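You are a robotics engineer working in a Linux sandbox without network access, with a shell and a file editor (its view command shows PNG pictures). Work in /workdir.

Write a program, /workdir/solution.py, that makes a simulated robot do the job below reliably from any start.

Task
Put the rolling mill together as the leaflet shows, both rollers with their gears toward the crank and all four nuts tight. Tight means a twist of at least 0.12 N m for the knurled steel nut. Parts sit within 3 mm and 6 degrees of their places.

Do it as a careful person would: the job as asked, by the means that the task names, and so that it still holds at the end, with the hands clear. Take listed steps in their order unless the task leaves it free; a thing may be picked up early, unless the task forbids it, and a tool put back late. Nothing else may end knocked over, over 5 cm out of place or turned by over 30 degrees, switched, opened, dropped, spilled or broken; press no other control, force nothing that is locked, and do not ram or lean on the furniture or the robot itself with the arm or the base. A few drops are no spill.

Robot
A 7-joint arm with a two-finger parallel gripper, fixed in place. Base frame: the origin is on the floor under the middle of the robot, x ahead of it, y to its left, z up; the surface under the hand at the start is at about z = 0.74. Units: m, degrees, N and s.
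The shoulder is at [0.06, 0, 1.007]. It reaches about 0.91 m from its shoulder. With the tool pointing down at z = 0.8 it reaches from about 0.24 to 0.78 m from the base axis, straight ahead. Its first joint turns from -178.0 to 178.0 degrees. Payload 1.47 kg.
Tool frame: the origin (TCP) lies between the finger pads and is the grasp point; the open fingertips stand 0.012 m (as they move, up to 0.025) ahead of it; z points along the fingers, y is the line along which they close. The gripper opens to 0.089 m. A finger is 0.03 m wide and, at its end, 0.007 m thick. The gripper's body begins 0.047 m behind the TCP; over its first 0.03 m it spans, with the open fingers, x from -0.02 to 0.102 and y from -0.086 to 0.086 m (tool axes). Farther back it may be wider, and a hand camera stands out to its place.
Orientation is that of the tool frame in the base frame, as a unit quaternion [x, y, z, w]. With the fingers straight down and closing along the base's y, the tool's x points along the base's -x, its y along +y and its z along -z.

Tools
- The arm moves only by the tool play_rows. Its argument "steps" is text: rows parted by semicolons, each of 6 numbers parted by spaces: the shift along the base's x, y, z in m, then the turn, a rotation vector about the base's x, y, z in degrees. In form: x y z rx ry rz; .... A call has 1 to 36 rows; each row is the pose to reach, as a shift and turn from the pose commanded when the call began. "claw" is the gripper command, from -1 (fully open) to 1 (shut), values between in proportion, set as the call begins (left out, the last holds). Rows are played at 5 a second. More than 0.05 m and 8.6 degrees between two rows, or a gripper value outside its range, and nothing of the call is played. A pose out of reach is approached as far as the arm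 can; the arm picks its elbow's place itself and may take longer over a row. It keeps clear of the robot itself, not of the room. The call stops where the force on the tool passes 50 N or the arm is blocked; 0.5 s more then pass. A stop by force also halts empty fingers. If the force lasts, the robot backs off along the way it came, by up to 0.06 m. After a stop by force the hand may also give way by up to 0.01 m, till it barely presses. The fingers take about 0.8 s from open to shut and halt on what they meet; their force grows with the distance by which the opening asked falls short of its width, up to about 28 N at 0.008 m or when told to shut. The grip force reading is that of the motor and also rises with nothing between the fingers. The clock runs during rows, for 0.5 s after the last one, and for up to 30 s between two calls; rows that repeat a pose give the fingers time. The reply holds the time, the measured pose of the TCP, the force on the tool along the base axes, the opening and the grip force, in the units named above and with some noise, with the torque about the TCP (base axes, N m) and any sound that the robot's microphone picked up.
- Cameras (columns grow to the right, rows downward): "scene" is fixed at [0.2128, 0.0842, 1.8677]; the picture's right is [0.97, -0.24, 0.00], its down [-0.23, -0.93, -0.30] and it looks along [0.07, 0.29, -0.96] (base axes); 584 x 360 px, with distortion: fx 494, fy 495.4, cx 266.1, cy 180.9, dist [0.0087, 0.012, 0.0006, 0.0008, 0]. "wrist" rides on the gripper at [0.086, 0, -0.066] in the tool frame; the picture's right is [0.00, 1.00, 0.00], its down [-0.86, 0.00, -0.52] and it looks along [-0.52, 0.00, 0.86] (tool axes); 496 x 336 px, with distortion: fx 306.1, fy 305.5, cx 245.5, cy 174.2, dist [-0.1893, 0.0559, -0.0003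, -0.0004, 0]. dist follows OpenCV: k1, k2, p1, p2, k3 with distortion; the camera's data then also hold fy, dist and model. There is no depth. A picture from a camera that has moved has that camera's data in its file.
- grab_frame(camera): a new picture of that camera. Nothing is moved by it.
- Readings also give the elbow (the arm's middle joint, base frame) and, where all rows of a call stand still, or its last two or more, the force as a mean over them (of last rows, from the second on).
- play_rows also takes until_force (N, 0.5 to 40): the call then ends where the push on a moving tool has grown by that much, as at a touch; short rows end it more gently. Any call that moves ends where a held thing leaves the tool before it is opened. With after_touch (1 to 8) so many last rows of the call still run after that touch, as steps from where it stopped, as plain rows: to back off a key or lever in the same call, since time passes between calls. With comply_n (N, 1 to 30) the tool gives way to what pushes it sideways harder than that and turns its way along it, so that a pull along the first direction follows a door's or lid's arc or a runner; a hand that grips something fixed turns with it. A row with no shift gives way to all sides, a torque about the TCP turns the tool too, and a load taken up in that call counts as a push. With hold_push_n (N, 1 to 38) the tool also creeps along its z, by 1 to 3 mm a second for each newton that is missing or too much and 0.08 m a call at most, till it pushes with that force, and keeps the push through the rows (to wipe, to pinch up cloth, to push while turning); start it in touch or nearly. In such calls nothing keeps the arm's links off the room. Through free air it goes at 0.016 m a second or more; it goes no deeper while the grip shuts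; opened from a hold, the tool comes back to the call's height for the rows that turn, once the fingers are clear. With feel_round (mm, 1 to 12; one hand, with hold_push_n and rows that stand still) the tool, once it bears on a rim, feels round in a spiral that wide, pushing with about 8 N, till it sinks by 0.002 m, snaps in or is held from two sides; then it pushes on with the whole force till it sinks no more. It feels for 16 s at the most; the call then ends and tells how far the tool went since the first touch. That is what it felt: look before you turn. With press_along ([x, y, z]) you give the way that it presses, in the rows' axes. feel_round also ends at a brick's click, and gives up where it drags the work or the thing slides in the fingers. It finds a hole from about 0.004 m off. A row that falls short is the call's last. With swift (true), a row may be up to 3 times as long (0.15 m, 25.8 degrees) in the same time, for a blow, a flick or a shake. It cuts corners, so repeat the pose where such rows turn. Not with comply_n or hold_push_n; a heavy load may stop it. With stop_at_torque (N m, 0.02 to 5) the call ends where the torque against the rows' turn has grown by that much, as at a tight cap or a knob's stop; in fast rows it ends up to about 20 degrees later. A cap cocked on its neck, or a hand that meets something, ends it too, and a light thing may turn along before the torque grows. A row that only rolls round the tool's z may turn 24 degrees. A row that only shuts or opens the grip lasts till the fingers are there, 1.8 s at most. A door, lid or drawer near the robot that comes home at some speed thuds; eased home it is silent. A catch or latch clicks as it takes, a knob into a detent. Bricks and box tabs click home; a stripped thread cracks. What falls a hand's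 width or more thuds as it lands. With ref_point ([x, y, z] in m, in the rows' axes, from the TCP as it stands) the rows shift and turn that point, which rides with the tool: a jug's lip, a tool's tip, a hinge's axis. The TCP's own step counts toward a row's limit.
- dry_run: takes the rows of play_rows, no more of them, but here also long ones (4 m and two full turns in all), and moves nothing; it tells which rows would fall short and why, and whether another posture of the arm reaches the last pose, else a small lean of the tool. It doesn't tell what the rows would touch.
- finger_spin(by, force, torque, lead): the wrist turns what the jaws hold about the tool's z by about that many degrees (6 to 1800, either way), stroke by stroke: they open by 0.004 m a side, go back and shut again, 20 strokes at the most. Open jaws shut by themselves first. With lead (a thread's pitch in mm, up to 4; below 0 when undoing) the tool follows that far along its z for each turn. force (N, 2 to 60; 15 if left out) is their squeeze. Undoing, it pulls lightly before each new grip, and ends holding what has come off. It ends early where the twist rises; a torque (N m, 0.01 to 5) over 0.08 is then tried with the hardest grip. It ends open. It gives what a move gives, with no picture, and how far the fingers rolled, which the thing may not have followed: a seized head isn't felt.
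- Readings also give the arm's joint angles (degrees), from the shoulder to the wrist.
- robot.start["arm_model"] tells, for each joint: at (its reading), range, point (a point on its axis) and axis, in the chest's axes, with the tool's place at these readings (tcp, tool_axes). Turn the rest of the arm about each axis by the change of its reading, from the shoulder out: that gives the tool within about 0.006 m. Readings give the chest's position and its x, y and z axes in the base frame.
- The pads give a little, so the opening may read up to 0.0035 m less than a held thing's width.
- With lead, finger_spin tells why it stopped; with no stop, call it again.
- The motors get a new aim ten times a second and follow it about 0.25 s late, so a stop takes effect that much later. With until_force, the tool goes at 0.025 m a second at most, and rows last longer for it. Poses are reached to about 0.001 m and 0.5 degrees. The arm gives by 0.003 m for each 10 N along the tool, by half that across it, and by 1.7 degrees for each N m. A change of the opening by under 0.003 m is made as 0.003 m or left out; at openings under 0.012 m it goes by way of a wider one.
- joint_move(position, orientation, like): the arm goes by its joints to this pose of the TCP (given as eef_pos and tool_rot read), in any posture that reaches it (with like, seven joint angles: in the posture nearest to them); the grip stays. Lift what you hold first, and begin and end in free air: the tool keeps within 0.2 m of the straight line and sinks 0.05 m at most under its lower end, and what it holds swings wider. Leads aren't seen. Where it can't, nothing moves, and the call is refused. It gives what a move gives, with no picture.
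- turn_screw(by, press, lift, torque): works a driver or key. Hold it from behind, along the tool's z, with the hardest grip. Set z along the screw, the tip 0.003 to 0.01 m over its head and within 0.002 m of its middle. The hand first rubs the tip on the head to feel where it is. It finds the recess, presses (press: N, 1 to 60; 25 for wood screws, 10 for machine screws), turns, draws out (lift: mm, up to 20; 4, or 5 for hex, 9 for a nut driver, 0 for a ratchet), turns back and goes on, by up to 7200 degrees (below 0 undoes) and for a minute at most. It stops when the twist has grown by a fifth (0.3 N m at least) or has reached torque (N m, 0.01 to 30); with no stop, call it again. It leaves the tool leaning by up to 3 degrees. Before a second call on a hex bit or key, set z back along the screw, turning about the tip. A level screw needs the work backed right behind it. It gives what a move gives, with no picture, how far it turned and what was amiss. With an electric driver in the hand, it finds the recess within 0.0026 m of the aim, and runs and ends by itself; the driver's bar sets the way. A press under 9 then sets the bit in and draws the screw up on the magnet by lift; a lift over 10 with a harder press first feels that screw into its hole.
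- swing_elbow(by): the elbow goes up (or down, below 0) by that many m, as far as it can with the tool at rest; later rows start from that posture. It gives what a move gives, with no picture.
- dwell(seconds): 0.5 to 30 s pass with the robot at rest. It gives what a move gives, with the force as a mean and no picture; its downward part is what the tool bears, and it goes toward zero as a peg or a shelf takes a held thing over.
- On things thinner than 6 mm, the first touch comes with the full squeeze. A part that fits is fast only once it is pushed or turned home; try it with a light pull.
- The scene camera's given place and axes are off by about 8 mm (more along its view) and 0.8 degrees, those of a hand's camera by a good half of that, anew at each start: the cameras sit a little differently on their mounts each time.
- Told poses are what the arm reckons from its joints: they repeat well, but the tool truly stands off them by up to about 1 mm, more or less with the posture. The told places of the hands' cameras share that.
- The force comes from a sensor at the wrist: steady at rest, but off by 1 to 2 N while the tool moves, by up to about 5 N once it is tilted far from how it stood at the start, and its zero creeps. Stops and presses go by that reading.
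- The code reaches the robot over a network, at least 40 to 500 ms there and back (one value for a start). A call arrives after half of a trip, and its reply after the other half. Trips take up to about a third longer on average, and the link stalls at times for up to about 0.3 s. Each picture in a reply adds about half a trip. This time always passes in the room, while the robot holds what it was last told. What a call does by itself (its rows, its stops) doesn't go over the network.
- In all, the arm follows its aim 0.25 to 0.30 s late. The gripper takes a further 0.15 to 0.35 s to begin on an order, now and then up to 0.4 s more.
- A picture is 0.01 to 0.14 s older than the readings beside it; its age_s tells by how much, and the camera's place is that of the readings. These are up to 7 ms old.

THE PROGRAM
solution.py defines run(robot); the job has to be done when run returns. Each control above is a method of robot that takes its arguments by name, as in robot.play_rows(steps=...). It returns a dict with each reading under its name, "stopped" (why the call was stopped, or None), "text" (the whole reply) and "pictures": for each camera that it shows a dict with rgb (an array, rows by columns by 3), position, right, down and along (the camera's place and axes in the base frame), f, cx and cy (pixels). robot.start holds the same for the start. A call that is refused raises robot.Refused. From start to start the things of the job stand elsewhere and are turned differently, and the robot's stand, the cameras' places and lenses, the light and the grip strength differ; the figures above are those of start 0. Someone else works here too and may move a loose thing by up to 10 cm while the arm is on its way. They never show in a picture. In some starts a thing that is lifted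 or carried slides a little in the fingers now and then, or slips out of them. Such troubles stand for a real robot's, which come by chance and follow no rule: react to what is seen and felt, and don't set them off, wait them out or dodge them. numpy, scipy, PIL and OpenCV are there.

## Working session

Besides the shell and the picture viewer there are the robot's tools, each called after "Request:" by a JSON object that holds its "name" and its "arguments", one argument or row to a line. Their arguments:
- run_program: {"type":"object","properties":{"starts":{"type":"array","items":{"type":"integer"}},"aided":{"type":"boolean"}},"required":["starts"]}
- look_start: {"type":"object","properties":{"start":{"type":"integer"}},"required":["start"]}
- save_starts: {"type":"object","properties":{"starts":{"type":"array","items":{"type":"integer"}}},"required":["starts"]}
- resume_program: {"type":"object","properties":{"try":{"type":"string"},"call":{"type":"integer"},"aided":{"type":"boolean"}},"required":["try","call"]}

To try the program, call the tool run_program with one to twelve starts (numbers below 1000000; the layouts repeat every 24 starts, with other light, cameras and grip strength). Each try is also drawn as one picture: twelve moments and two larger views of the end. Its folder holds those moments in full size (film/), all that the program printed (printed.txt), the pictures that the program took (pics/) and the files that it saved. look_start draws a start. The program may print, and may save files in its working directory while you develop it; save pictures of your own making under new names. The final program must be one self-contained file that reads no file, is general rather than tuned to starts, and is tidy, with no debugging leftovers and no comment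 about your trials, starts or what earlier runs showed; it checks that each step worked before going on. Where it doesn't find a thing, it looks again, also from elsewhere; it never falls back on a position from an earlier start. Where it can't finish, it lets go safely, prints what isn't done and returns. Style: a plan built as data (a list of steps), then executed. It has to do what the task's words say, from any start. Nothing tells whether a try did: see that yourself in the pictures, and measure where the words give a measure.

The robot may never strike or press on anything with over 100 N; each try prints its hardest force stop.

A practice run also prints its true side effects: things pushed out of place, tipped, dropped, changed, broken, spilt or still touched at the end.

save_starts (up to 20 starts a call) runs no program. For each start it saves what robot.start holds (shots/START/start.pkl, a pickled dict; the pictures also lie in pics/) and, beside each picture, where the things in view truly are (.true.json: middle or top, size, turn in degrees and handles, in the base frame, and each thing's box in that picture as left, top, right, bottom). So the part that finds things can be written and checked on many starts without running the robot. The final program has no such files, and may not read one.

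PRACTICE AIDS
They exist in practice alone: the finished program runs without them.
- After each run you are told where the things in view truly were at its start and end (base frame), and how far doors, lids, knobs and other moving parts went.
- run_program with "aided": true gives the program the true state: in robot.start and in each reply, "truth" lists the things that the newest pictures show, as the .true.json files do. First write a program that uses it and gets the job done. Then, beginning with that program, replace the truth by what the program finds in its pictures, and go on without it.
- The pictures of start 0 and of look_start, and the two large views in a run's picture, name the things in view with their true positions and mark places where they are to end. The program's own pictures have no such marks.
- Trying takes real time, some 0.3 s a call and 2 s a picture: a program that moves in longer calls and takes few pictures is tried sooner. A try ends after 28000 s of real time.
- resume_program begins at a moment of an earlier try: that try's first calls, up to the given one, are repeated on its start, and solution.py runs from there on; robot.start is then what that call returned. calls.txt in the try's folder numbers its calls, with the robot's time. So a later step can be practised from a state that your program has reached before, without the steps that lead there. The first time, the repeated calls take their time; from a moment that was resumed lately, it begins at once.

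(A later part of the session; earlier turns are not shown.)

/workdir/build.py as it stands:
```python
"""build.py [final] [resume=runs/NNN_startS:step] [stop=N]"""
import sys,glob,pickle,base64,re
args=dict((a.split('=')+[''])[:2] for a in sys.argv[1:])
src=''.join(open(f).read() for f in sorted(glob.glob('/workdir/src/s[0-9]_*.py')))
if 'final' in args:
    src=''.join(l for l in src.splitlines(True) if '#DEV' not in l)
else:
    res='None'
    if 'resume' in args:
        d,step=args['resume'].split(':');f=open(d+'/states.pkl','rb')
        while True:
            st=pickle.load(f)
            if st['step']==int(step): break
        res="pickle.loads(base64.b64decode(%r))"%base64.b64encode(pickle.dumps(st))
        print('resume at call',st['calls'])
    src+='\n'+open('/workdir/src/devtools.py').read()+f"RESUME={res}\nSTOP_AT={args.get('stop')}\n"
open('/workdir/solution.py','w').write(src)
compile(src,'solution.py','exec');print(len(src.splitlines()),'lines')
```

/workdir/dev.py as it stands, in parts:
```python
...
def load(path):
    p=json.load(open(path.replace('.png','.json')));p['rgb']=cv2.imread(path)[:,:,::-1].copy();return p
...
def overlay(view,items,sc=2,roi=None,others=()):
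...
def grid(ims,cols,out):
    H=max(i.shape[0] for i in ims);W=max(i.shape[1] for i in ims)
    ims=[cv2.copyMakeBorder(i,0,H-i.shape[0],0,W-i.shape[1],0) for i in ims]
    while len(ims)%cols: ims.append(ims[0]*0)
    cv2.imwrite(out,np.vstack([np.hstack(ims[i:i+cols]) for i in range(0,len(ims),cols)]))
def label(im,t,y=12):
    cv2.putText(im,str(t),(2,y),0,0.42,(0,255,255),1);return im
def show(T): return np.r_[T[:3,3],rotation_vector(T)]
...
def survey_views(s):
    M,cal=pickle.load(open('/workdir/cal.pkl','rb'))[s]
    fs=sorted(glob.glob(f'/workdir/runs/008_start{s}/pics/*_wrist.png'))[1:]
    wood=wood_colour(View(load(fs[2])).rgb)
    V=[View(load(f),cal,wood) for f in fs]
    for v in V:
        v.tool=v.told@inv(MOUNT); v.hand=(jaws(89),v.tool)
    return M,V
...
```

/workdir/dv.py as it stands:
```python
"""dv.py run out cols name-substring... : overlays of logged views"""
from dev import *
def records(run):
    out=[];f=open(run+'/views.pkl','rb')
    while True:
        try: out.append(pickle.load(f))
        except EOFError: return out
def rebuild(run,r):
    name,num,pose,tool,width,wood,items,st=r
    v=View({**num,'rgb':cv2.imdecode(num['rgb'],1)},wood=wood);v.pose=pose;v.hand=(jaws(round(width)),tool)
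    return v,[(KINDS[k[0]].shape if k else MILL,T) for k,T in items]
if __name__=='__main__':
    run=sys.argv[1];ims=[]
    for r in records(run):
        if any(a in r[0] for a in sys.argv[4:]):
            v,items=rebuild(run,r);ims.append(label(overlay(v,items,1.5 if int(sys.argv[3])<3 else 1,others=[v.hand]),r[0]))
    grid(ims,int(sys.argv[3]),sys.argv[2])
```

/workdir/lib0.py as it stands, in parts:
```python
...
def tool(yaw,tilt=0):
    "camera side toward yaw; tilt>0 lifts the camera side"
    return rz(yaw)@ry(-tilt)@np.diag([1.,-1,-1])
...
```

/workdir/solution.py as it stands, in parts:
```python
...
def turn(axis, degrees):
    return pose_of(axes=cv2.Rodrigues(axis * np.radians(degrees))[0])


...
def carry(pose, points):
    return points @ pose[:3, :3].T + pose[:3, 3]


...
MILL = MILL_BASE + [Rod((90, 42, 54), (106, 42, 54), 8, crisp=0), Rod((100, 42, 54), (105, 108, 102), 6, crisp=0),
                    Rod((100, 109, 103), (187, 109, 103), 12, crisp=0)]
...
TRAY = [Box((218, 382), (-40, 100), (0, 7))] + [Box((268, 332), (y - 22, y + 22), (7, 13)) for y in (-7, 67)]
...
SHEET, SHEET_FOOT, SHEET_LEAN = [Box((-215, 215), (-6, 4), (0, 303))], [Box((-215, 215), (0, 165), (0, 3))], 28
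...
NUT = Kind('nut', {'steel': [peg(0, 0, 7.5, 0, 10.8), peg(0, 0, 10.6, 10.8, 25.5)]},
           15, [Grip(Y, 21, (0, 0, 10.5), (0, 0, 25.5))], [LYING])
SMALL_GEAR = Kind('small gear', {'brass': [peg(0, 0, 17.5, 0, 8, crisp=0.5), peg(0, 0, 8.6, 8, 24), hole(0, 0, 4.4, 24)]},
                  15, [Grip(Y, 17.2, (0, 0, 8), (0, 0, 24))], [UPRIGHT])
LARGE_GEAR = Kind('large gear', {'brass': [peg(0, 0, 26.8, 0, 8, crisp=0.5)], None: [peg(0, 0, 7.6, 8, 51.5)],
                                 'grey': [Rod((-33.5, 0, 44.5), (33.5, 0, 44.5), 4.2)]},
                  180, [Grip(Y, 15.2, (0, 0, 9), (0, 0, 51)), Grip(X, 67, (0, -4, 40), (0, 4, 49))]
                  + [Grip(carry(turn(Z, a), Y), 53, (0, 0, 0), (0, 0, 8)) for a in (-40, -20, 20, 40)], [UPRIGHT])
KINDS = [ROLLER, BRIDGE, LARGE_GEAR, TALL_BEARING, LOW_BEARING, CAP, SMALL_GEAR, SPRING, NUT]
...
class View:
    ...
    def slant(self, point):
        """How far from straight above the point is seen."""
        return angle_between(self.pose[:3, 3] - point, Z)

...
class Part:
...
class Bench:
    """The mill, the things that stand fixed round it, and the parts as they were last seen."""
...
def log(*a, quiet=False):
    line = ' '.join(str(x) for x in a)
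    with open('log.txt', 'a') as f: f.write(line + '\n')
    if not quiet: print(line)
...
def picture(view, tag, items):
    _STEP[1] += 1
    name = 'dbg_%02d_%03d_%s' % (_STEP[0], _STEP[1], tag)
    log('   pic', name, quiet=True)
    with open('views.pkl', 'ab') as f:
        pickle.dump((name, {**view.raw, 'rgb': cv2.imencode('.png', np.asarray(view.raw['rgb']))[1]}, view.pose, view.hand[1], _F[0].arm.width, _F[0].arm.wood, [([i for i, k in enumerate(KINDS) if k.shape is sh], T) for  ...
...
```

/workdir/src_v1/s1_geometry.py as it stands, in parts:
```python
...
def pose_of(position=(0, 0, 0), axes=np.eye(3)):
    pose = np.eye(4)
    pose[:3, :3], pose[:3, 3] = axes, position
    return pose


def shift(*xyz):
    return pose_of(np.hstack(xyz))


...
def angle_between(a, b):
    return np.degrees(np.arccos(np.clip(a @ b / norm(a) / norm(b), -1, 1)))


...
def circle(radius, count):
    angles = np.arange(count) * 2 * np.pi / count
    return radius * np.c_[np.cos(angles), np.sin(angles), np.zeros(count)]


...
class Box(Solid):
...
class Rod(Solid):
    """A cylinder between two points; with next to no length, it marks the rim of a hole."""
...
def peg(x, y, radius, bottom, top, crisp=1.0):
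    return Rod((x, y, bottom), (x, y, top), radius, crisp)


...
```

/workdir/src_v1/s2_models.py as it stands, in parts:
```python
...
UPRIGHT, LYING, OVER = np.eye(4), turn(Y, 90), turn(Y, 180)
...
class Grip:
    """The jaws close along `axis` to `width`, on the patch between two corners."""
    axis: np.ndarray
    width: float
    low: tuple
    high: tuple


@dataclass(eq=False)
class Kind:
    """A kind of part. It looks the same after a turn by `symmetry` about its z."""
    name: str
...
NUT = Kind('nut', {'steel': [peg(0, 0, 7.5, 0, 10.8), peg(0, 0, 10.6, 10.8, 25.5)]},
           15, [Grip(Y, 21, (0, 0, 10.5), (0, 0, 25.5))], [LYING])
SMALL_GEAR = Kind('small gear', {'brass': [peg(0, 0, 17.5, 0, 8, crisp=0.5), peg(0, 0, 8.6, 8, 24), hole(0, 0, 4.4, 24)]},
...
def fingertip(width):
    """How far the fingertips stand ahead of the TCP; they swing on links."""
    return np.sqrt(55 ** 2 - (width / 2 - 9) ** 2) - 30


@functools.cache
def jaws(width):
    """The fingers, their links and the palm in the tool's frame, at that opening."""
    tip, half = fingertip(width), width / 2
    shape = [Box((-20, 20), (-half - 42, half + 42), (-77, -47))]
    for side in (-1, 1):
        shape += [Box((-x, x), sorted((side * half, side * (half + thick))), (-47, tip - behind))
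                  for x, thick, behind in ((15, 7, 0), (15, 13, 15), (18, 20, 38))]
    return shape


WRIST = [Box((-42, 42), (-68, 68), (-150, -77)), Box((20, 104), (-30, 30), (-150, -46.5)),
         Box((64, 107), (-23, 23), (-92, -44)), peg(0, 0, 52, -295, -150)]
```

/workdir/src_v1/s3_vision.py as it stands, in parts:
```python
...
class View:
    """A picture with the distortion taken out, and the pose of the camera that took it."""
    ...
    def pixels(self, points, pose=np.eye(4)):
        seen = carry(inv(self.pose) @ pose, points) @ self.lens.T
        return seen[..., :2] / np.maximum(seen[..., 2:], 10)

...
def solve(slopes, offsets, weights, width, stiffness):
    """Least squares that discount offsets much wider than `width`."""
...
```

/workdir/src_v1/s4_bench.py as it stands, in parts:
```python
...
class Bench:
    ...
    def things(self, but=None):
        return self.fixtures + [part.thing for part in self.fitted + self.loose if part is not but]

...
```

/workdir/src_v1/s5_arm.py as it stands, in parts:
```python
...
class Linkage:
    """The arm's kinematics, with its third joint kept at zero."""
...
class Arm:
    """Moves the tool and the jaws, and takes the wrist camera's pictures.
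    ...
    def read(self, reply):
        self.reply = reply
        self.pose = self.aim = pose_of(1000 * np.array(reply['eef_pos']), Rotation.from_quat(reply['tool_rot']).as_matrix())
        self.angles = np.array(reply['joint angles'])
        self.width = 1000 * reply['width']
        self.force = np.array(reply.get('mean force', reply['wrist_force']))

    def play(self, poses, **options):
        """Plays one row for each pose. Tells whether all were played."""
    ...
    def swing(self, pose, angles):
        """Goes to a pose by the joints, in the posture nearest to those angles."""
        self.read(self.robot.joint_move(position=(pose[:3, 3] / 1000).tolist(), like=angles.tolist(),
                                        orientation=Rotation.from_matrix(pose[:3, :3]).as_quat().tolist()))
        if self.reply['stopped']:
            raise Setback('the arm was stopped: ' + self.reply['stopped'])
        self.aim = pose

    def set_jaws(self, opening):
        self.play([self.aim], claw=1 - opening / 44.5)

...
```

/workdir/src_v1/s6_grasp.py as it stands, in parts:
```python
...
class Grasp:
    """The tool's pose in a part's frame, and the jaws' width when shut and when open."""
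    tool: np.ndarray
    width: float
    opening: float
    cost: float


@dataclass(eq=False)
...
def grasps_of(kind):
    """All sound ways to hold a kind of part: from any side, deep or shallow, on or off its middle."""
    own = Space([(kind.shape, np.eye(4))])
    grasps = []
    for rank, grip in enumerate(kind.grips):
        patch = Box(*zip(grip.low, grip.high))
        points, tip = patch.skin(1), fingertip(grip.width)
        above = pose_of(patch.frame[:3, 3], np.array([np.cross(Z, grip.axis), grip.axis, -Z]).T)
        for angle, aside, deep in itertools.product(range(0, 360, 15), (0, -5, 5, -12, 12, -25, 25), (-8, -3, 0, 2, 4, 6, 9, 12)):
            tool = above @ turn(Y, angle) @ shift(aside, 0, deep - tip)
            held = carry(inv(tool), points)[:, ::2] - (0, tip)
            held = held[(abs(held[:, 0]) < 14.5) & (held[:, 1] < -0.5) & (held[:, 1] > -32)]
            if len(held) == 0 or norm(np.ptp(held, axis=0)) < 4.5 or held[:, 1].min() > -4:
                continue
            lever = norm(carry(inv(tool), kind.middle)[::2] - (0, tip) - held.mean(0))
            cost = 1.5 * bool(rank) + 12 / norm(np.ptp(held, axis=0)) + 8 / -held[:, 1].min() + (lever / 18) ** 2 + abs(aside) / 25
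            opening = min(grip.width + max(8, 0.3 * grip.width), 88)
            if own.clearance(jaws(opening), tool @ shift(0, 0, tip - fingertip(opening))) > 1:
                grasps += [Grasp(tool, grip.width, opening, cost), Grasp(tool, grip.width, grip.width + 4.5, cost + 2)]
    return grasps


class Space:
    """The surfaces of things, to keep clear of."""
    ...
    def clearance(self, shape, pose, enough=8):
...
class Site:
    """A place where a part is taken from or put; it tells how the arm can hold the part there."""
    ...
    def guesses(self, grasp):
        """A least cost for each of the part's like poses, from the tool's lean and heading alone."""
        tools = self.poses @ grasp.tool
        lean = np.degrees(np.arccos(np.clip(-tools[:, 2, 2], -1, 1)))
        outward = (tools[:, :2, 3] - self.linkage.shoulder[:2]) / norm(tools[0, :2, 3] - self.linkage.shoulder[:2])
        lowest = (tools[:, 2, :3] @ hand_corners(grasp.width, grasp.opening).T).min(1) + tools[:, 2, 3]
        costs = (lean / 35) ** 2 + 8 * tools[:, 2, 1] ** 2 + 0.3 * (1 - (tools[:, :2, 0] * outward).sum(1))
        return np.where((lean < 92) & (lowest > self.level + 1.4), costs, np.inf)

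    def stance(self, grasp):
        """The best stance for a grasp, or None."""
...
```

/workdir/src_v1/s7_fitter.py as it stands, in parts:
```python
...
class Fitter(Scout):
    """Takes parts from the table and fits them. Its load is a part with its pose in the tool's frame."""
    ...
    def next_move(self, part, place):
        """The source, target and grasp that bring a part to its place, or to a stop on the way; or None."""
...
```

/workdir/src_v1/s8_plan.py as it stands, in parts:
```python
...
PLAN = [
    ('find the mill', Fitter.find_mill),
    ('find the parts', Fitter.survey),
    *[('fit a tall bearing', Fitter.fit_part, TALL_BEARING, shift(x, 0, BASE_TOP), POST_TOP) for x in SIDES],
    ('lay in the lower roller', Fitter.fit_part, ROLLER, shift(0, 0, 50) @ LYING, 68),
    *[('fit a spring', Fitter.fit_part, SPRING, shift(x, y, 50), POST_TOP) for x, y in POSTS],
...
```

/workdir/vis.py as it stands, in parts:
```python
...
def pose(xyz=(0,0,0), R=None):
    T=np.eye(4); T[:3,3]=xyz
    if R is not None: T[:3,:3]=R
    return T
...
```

View /workdir/v/a.png

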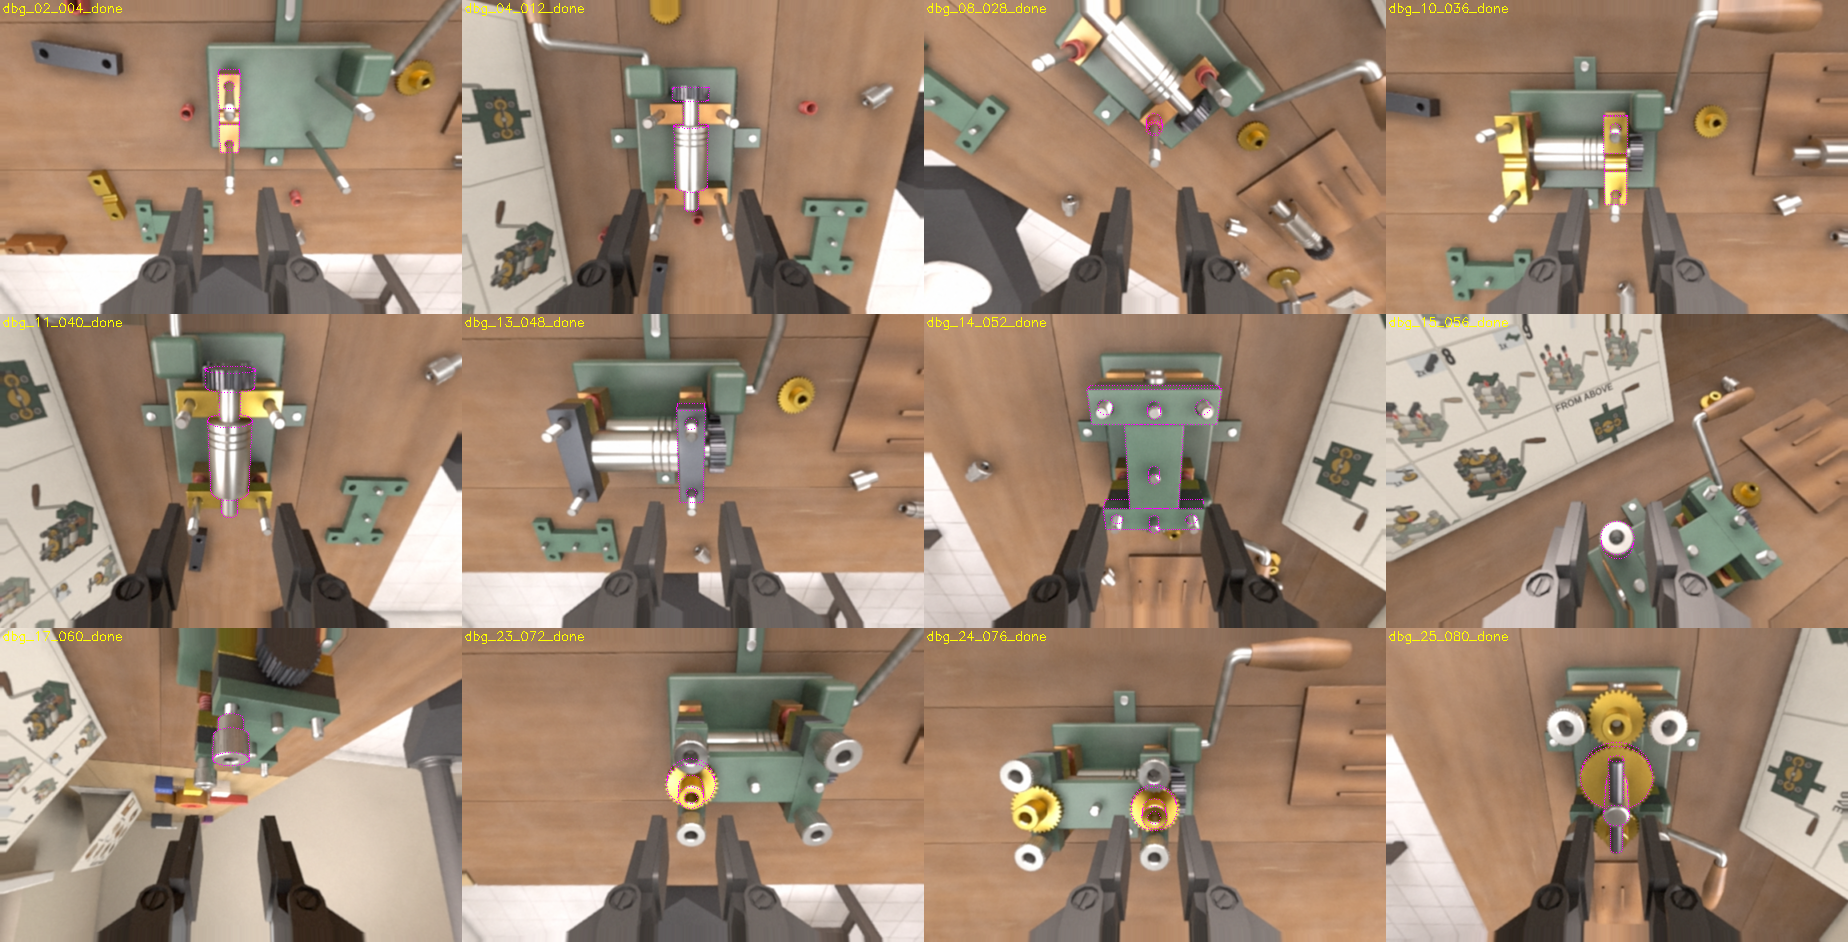

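```bash
cd /workdir
sed -i 's/^src=.*/src="".join(open(f).read() for f in sorted(glob.glob("\/workdir\/src\/s[0-9]_*.py")))+"\\ndef log(*a,**k): pass\\ndef picture(*a): pass\\n"/' dev.py
python - <<'E'
from dev import *
PP=pickle.load(open('parts.pkl','rb'))
ims=[]
for s,pos in((1,(137,143)),(7,(181,81)),(9,(122,54))):
    M,sheet,ps=PP[s];b=Bench(M);b.fixtures+=[(SHEET,sheet),(SHEET_FOOT,sheet@turn(X,28)),(TRAY,M)]
    b.loose=[Part(KINDS[k],T) for k,T in ps if KINDS[k] in(NUT,SMALL_GEAR,LARGE_GEAR)]
    p=min(b.loose,key=lambda p:norm(carry(inv(M),p.middle)[:2]-pos))
    print(s,'nut',carry(inv(M),p.middle),'axis',(inv(M)@p.pose)[:3,2],'robot',carry(inv(M),np.array([60,0,0.]))[:2],'sheet',show(inv(M)@sheet),[(q.kind.name,carry(inv(M),q.middle).round()[:2].tolist()) for q in b.loose if q is not p and norm(q.middle-p.middle)<150])
    M2,V=survey_views(s)
    v=min(V[8:],key=lambda v:v.slant(p.middle));ims.append(overlay(v,[(MILL,M),p.thing,(TRAY,M)],1))
grid(ims,3,'v/a.png')
E
```

```text
1 nut [137.39 142.69  10.6 ] axis [-0.18  0.98  0.  ] robot [ -77.88 -524.85] sheet [-42.   200.     0.   -28.     0.4   -1.62] [('small gear', [84.0, 116.0]), ('nut', [162.0, 15.0])]
7 nut [181.17  80.91  10.6 ] axis [0.96 0.27 0.  ] robot [-162.61 -474.49] sheet [ -2.   186.     0.   -28.    -0.27   1.07] [('nut', [272.0, 162.0])]
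9 nut [121.93  54.29  10.6 ] axis [-0.07 -1.    0.  ] robot [ -76.95 -525.39] sheet [-165.    179.      0.    -27.98    1.14   -4.56] []
```

View /workdir/v/a.png

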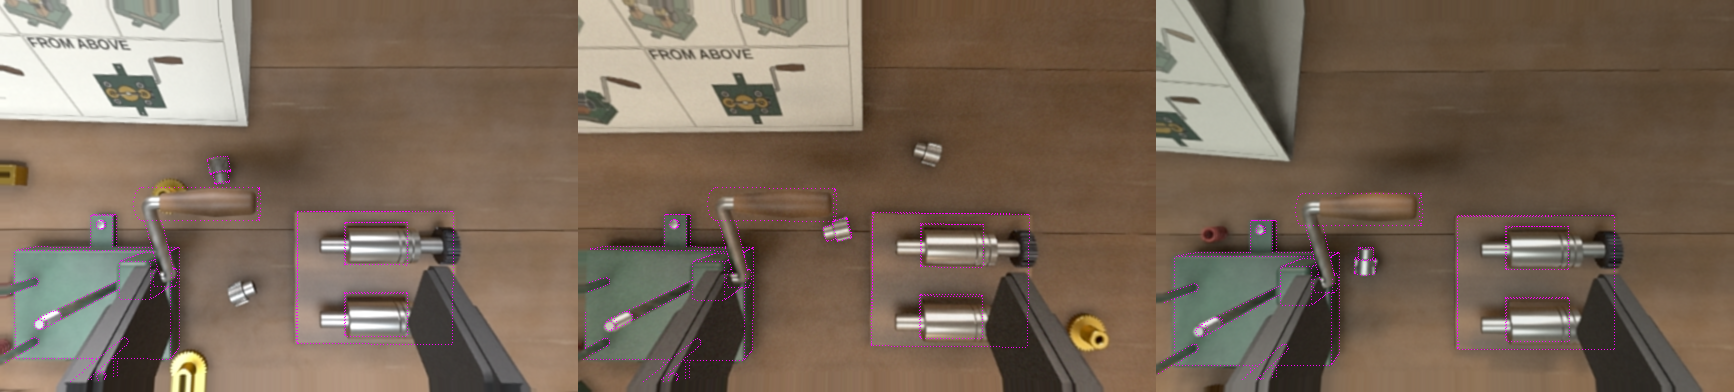

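```bash
cd /workdir && python - <<'E'
p='src/s2_models.py';s=open(p).read()
s=s.replace('''    """The jaws close along `axis` to `width`, on the patch between two corners."""
    axis: np.ndarray
    width: float
    low: tuple
    high: tuple
''','''    """The jaws close along `axis` to `width`, on the patch between two corners.

    In a rough grip the part may turn as they close, so it only serves to move the part elsewhere.
    """
    axis: np.ndarray
    width: float
    low: tuple
    high: tuple
    rough: bool = False
''')
s=s.replace('''           15, [Grip(Y, 21, (0, 0, 10.5), (0, 0, 25.5))], [LYING])''','''           15, [Grip(Y, 21, (0, 0, 10.5), (0, 0, 25.5)), Grip(Z, 25.5, (-5, -5, 12.75), (5, 5, 12.75))]
           + [Grip(carry(turn(X, a), Y), width, (-3, 0, 14), (3, 0, 14), rough=True) for a, width in ((22, 27), (45, 31), (68, 31))],
           [LYING])''')
open(p,'w').write(s)
p='src/s6_grasp.py';s=open(p).read()
s=s.replace('''    opening: float
    cost: float
''','''    opening: float
    cost: float
    rough: bool
''')
s=s.replace("above = pose_of(patch.frame[:3, 3], np.array([np.cross(Z, grip.axis), grip.axis, -Z]).T)","above = pose_of(patch.frame[:3, 3], Rotation.align_vectors([grip.axis], [Y])[0].as_matrix())")
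s=s.replace("cost = 1.5 * bool(rank) + 12","cost = 1.5 * bool(rank) + 4 * grip.rough + 12")
s=s.replace("""                grasps += [Grasp(tool, grip.width, opening, cost), Grasp(tool, grip.width, grip.width + 4.5, cost + 2)]""","""                grasps += [Grasp(tool, grip.width, opening, cost, grip.rough),
                           Grasp(tool, grip.width, grip.width + 4.5, cost + 2, grip.rough)]""")
s=s.replace("        return np.where((lean < 92) & (lowest > self.level + 1.4), costs, np.inf)","        return np.where((lean < 92) & (lowest > self.level + 1.4) & (not (grasp.rough and self.on_mill)), costs, np.inf)")
open(p,'w').write(s)
E
cat > t14.py <<'E'
from dev import *
PP=pickle.load(open('parts.pkl','rb'))
print([len(grasps_of(k)) for k in KINDS])
class F(Fitter):
    def __init__(s,st):
        s.arm=type('A',(),{})();s.arm.linkage=Linkage(st)
FITS=[st for st in PLAN if st[1] is Fitter.fit_part]
for s in [int(a) for a in sys.argv[1:]] or range(12):
    M,sheet,ps=PP[s];f=F(pickle.load(open(f'shots/{s}/start.pkl','rb')));b=f.bench=Bench(M);b.fixtures+=[(SHEET,sheet),(SHEET_FOOT,sheet@turn(X,28))];b.loose=[Part(KINDS[k],T) for k,T in ps]
    msg=[];t0=time.time()
    for _,_,kind,pl,*_ in FITS:
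        p=min([p for p in b.loose if p.kind is kind],key=lambda p:norm(p.middle-M[:3,3]))
        for it in range(4):
            t1=time.time();r=f.next_move(p,M@pl)
            if not r: msg.append('NONE %s %s'%(kind.name,carry(inv(M),p.middle).round()[:2]));break
            A,B,g=r;a,c=A.stance(g),B.stance(g);cost=g.cost+a.cost+c.cost
            if not B.on_mill or cost>(9 if kind is NUT else 7): msg.append('%s%s %s c%.1f w%d/%d lean%d/%d t%.0f'%('' if B.on_mill else 'RELOC ',kind.name,carry(inv(M),p.middle).round()[:2],cost,g.width,g.opening,angle_between(-a.tool[:3,2],Z)*np.sign(a.tool[2,0]+1e-3)+.5,angle_between(-c.tool[:3,2],Z)*np.sign(c.tool[2,0]+1e-3)+.5,time.time()-t1))
            if B.on_mill: break
            p.pose=c.part
        b.loose.remove(p);b.fitted.append(Part(kind,M@(shift(0,0,-9) if kind is NUT else np.eye(4))@pl))
    print(s,'%.0fs'%(time.time()-t0),*msg,sep=' | ',flush=True)
E
export OMP_NUM_THREADS=1; (python t14.py 0 1 2 3 4 5 > v/o1.txt 2>&1 & python t14.py 6 7 8 9 10 11 > v/o2.txt 2>&1; wait); cat v/o1.txt v/o2.txt
```

```text
[1584, 984, 6558, 5076, 4284, 4492, 208, 1444, 5592]
0 | 29s
1 | 34s | NONE nut [137. 143.]
2 | 29s | nut [148. -33.] c9.2 w21/29 lean0/-89 t0 | NONE small gear [110.  39.] | small gear [298. 249.] c7.7 w17/25 lean45/45 t1
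3 | 68s | RELOC nut [399. -35.] c4.7 w25/33 lean0/0 t38
4 | 34s | nut [  84. -104.] c10.6 w21/29 lean15/-89 t1
5 | 32s
[1584, 984, 6558, 5076, 4284, 4492, 208, 1444, 5592]
6 | 32s | nut [ 139. -216.] c10.5 w21/29 lean15/-89 t1
7 | 55s | RELOC nut [181.  81.] c5.4 w25/33 lean45/0 t23 | nut [272. 162.] c10.7 w21/29 lean15/90 t0
8 | 41s | RELOC tall bearing [-26. 112.] c5.2 w80/88 lean15/15 t11 | nut [310. -63.] c10.6 w21/29 lean15/90 t1
9 | 36s | NONE nut [122.  54.] | nut [  12. -232.] c10.7 w21/29 lean15/-89 t1
10 | 40s | RELOC tall bearing [-68.  87.] c5.2 w80/88 lean15/15 t10 | nut [   6. -113.] c9.1 w21/29 lean0/90 t0
11 | 28s
```

```bash
cd /workdir && cat > t15.py <<'E'
from dev import *
PP=pickle.load(open('parts.pkl','rb'))
FITS=[st for st in PLAN if st[1] is Fitter.fit_part]
for s,pos in((1,(137,143)),(9,(122,54)),(2,(110,39))):
    M,sheet,ps=PP[s];b=Bench(M);b.fixtures+=[(SHEET,sheet),(SHEET_FOOT,sheet@turn(X,28)),(TRAY,M)]
    b.loose=[Part(KINDS[k],T) for k,T in ps if KINDS[k] in(NUT,SMALL_GEAR,LARGE_GEAR)]
    b.fitted=[Part(st[2],M@st[3]) for st in FITS[:13]]
    p=min(b.loose,key=lambda p:norm(carry(inv(M),p.middle)[:2]-pos));L=Linkage(pickle.load(open(f'shots/{s}/start.pkl','rb')))
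    sp=Space(b.things(p));A=Site(p.kind,p.pose,sp,b.level,L);res=[]
    for g in grasps_of(p.kind):
        gs=A.guesses(g)
        for k in np.flatnonzero(np.isfinite(gs)):
            tool=A.poses[k]@g.tool;r=sp.clearance(jaws(g.opening)+WRIST,tool)
            if r>-1: res.append((r,L.solve(tool) is not None,g,inv(M)@tool))
    print(s,len(res),sum(r[1] for r in res))
    for r,ik,g,T in sorted(res,key=lambda r:-r[0]-10*r[1])[:6]: print('  %.1f'%r,ik,g.width,g.opening,'z',T[:3,2],'x',T[:3,0])
E
python t15.py
```

```text
1 201 0
  1.8 False 25.5 33.5 z [-0.95 -0.17 -0.26] x [-0.25 -0.05  0.97]
  1.8 False 25.5 30.0 z [-0.95 -0.17 -0.26] x [-0.25 -0.05  0.97]
  1.8 False 25.5 33.5 z [-0.95 -0.17 -0.26] x [-0.25 -0.05  0.97]
  1.8 False 25.5 30.0 z [-0.95 -0.17 -0.26] x [-0.25 -0.05  0.97]
  1.8 False 25.5 33.5 z [-0.95 -0.17 -0.26] x [-0.25 -0.05  0.97]
  1.8 False 25.5 30.0 z [-0.95 -0.17 -0.26] x [-0.25 -0.05  0.97]
9 0 0
2 98 88
  7.1 True 17.2 21.7 z [-0.22  0.13 -0.97] x [ 0.84 -0.48 -0.26]
  6.8 True 17.2 21.7 z [-0.22  0.13 -0.97] x [ 0.84 -0.48 -0.26]
  6.7 True 17.2 25.2 z [-0.22  0.13 -0.97] x [ 0.84 -0.48 -0.26]
  6.3 True 17.2 25.2 z [-0.22  0.13 -0.97] x [ 0.84 -0.48 -0.26]
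  5.9 True 17.2 25.2 z [-0.93  0.25 -0.26] x [-0.25  0.07  0.97]
  5.9 True 17.2 21.7 z [-0.93  0.25 -0.26] x [-0.25  0.07  0.97]
```

```bash
cd /workdir && cat src/s1_geometry.py src/s5_arm.py > solution.py && cat >> solution.py <<'E'

def camera_pose(picture):
    axes = Rotation.from_matrix(np.array([picture['right'], picture['down'], picture['along']]).T)
    return pose_of(1000 * np.array(picture['position']), axes.as_matrix())
import pickle
def run(robot):
    arm=Arm(robot);C=camera_pose(robot.start['pictures']['scene']);out=[]
    c=carry(C,np.array([0,0,520.]))
    for roll,op in((0,89),(0,30),(90,30),(-90,30),(45,30)):
        best=None
        for a in range(0,360,15):
            R=pose_of(axes=C[:3,:3])@turn(Z,a)@turn(Y,90)@turn(Z,roll)
            T=shift(c+R[:3,2]*90)@R
            q=arm.linkage.solve(T)
            if q is not None and T[1,2]>0.3 and (best is None or T[0,2]>best[0][0,2]): best=T,q
        if best is None: print('none',roll);continue
        arm.set_jaws(op);arm.swing(*best);arm.play([arm.aim])
        out.append((roll,arm.width,arm.pose,robot.grab_frame(camera='scene')['pictures']['scene']))
    pickle.dump(out,open('hand.pkl','wb'))
E
sed -i '/#DEV/d' solution.py
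```

```text
(no output)
```

Request:
{"name": "run_program", "arguments": {
  "starts": [0]
}}

```text
start 0: the program ran to its end; ended at 36 s after 20 calls; force stops 0; side effects: none; picture: runs/013_start0/film.png
truly, at the start (base frame, m): tall bronze bearing middle [0.004, 0.476, 0.753], turned 43.0 degrees; low brass bearing middle [0.285, 0.698, 0.748], turned -160.0 degrees; dark bearing cap middle [0.08, 0.607, 0.749], turned -3.0 degrees; tall bronze bearing middle [0.087, 0.487, 0.753], turned 13.0 degrees; low brass bearing middle [0.168, 0.445, 0.748], turned -36.0 degrees; dark bearing cap middle [0.309, 0.562, 0.749], turned -144.0 degrees; steel roller middle [0.626, 0.166, 0.765], turned 43.0 degrees; steel roller middle [0.678, 0.219, 0.765], turned 43.0 degrees; red spring middle [0.413, 0.552, 0.75], turned 142.0 degrees; red spring middle [0.351, 0.584, 0.75], turned -27.0 degrees; red spring middle [0.343, 0.447, 0.75], turned 171.0 degrees; red spring middle [0.353, 0.257, 0.75], turned 60.0 degrees; green top bridge middle [0.193, 0.344, 0.752], turned 133.0 degrees; small brass gear middle [0.7, 0.353, 0.752], turned -141.0 degrees; small brass gear middle [0.544, 0.296, 0.752], turned 156.0 degrees; large gear with handle middle [0.654, 0.019, 0.766], turned -149.0 degrees
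truly, at the end (base frame, m): tall bronze bearing middle [0.004, 0.476, 0.753], turned 43.0 degrees; low brass bearing middle [0.285, 0.698, 0.748], turned -160.0 degrees; dark bearing cap middle [0.08, 0.607, 0.749], turned -3.0 degrees; tall bronze bearing middle [0.087, 0.487, 0.753], turned 13.0 degrees; dark bearing cap middle [0.309, 0.562, 0.749], turned -144.0 degrees; steel roller middle [0.626, 0.166, 0.765], turned 43.0 degrees; steel roller middle [0.678, 0.219, 0.765], turned 43.0 degrees; red spring middle [0.353, 0.257, 0.75], turned 60.0 degrees; small brass gear middle [0.7, 0.353, 0.752], turned -141.0 degrees; small brass gear middle [0.544, 0.296, 0.752], turned 156.0 degrees; large gear with handle middle [0.654, 0.019, 0.766], turned -149.0 degrees; knurled steel nut middle [0.308, 0.193, 0.75], turned -99.0 degrees; knurled steel nut middle [0.751, 0.328, 0.75], turned 47.0 degrees; knurled steel nut middle [0.546, 0.149, 0.75], turned -19.0 degrees; knurled steel nut middle [0.57, 0.056, 0.75], turned 127.0 degrees
```

```bash
cd /workdir && cat > t16.py <<'E'
from dev import *
H=pickle.load(open('runs/013_start0/hand.pkl','rb'));ims=[]
for roll,w,T,pic in H[:4]:
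    v=View(pic)
    # rectified picture in the tool's plane: columns -z, rows y or x
    zz,ll=np.meshgrid(np.arange(-200,45,1/3),np.arange(-115,125,1/3))
    P=np.dstack([0*zz,ll,zz]) if roll==0 else np.dstack([ll,0*zz,zz])
    px=v.pixels(P,T);im=np.clip(255*(cv2.remap(v.rgb,np.float32(px),None,cv2.INTER_CUBIC).clip(0)/255)**.6,0,255).astype(np.uint8)[:,:,::-1].copy()
    for z in range(-200,45,20): cv2.line(im,((z+200)*3,0),((z+200)*3,8),(0,255,255));cv2.putText(im,str(z),((z+200)*3-10,20),0,.35,(0,255,255))
    for l in range(-100,125,20): cv2.putText(im,str(l),(2,(l+115)*3+4),0,.35,(0,255,255))
    for z in range(-200,45,20):
        for l in range(-100,125,20): cv2.circle(im,((z+200)*3,(l+115)*3),1,(0,255,255),-1)
    for so in jaws(round(w))+WRIST[:3]:
        lo,hi=so.hull.min(0),so.hull.max(0);a=1 if roll==0 else 0
        cv2.rectangle(im,(int((lo[2]+200)*3),int((lo[a]+115)*3)),(int((hi[2]+200)*3),int((hi[a]+115)*3)),(255,0,255),1)
    ims.append(label(im,(roll,round(w),carry(inv(T),v.pose[:3,3]).round()),40))
grid(ims,2,'v/a.png')
E
python t16.py
```

```text
(no output)
```

View /workdir/v/a.png

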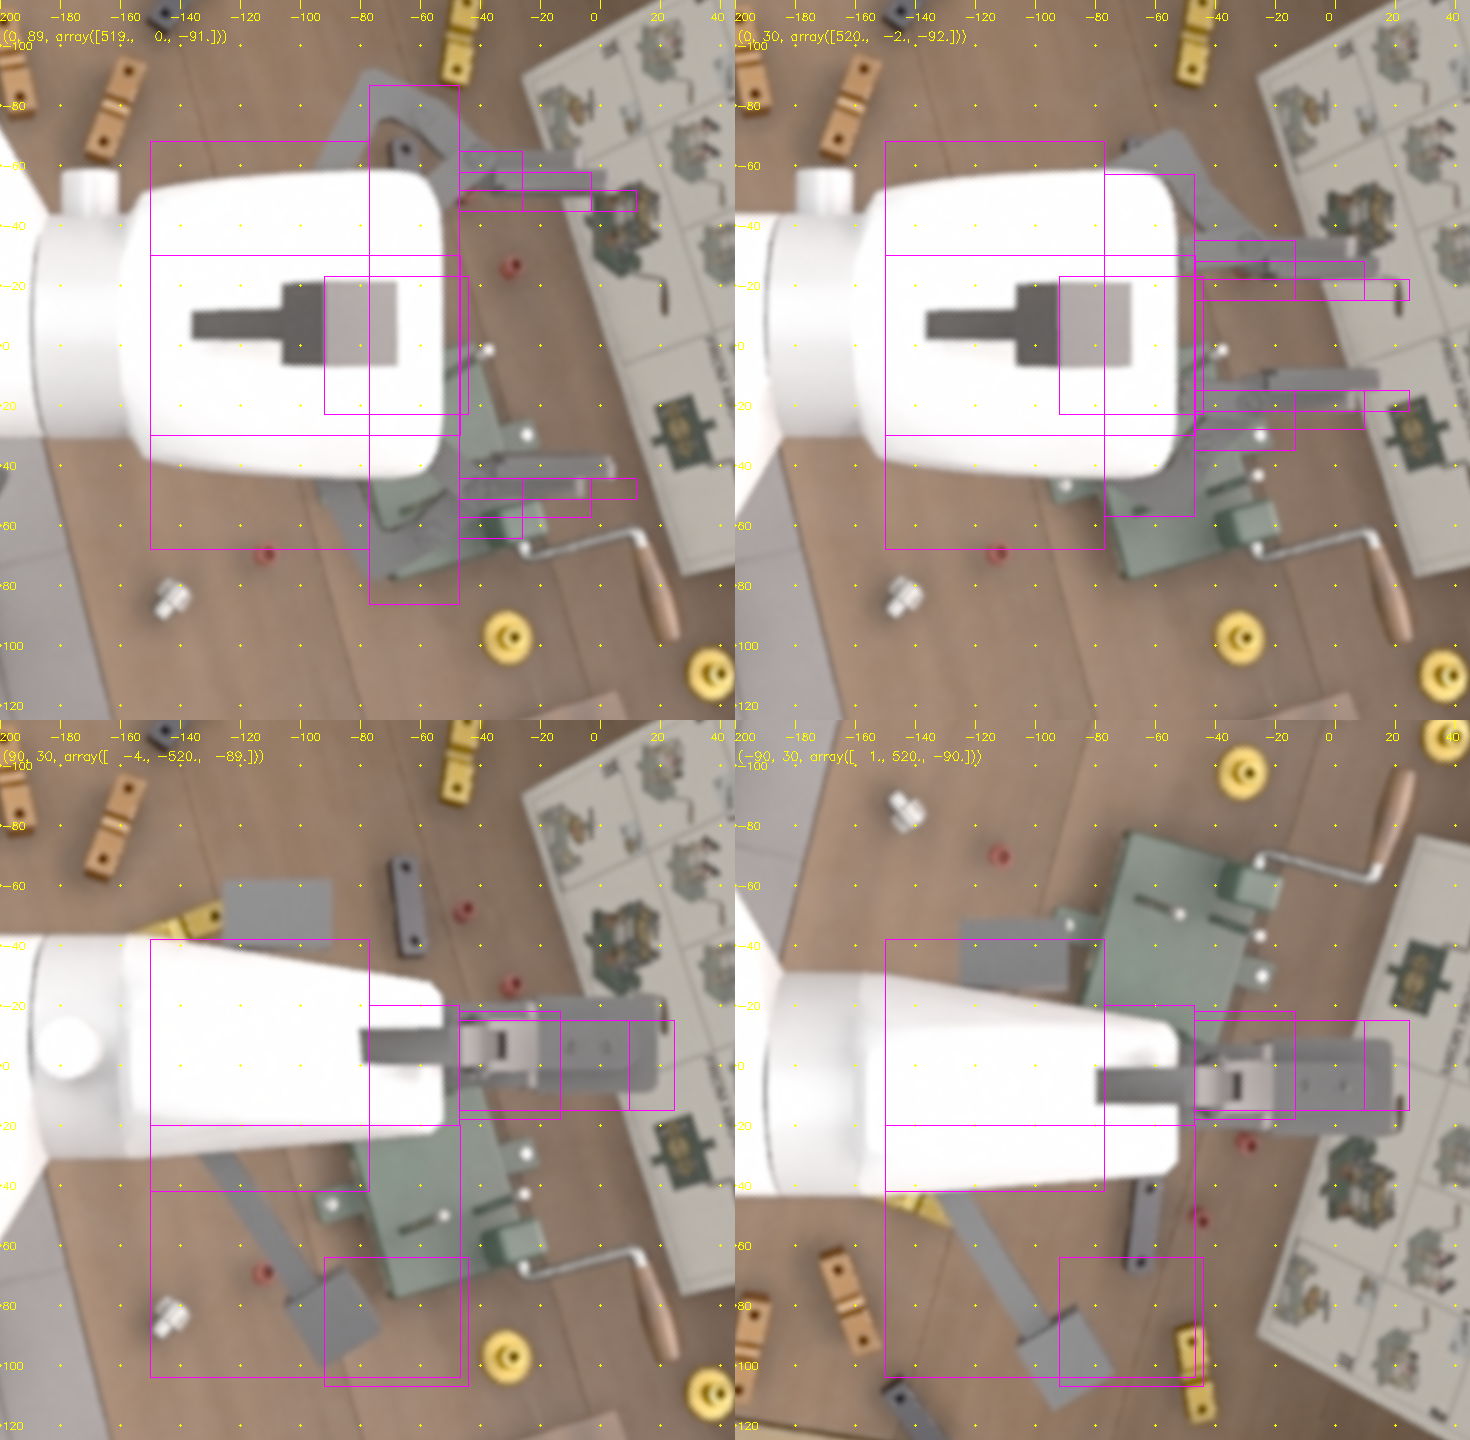

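```bash
cd /workdir && python - <<'E'
p='src/s2_models.py';s=open(p).read()
old=s[s.index('@functools.cache\ndef jaws'):]
new='''@functools.cache
def jaws(width):
    """The fingers and their links in the tool's frame, at that opening."""
    tip, half, shape = fingertip(width), width / 2, []
    for side in (-1, 1):
        knuckle = (0, side * (47 + 0.35 * width), -43 - 0.32 * width)
        shape += [Box((-15.5, 15.5), sorted((side * half, side * (half + thick))), (-47, tip - behind))
                  for thick, behind in ((7, 0), (13, 13), (21, 44))]
        shape += [Rod((-15, side * (half + 26), tip - 61), (15, side * (half + 26), tip - 61), 8),
                  Rod(knuckle, (0, side * (half + 7), tip - 44), 8), Rod(knuckle, (0, side * 35, -91), 9)]
    return shape


WRIST = [Box((-26, 32), (-52, 52), (-80, -46.5)), Box((-31, 35), (-52, 52), (-115, -80)), Box((-38, 38), (-49, 49), (-150, -115)),
         Box((-56, -30), (-24, 24), (-121, -83)), Box((74, 108), (-13, 13), (-101, -66)), Rod((36, 0, -123), (84, 0, -93), 7),
         peg(0, 0, 39, -180, -150), Rod((0, -53, -165), (0, 0, -165), 11), peg(0, 0, 52, -295, -180)]
'''
s=s.replace(old,new);open(p,'w').write(s)
E
cat > t16.py <<'E'
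from dv import *
H=pickle.load(open('runs/013_start0/hand.pkl','rb'));ims=[]
for roll,w,T,pic in H:
    v=View(pic);v.pose=v.pose.copy()
    d=H[0][2][:3,:3]@np.array([0,-7.3,-5.5]);v.pose[:3,3]-=d
    c=v.pixels(np.array([0,0,-80.]),T)
    ims.append(overlay(v,[(jaws(round(w))+WRIST,T)],2,roi=(c[0],c[1],270,270)))
R=records('runs/012_start0')
for i in (1,57,10):
    v,items=rebuild('',R[i]);ims.append(overlay(v,[v.hand],0.93))
grid(ims,4,'v/a.png')
E
python t16.py
```

```text
(no output)
```

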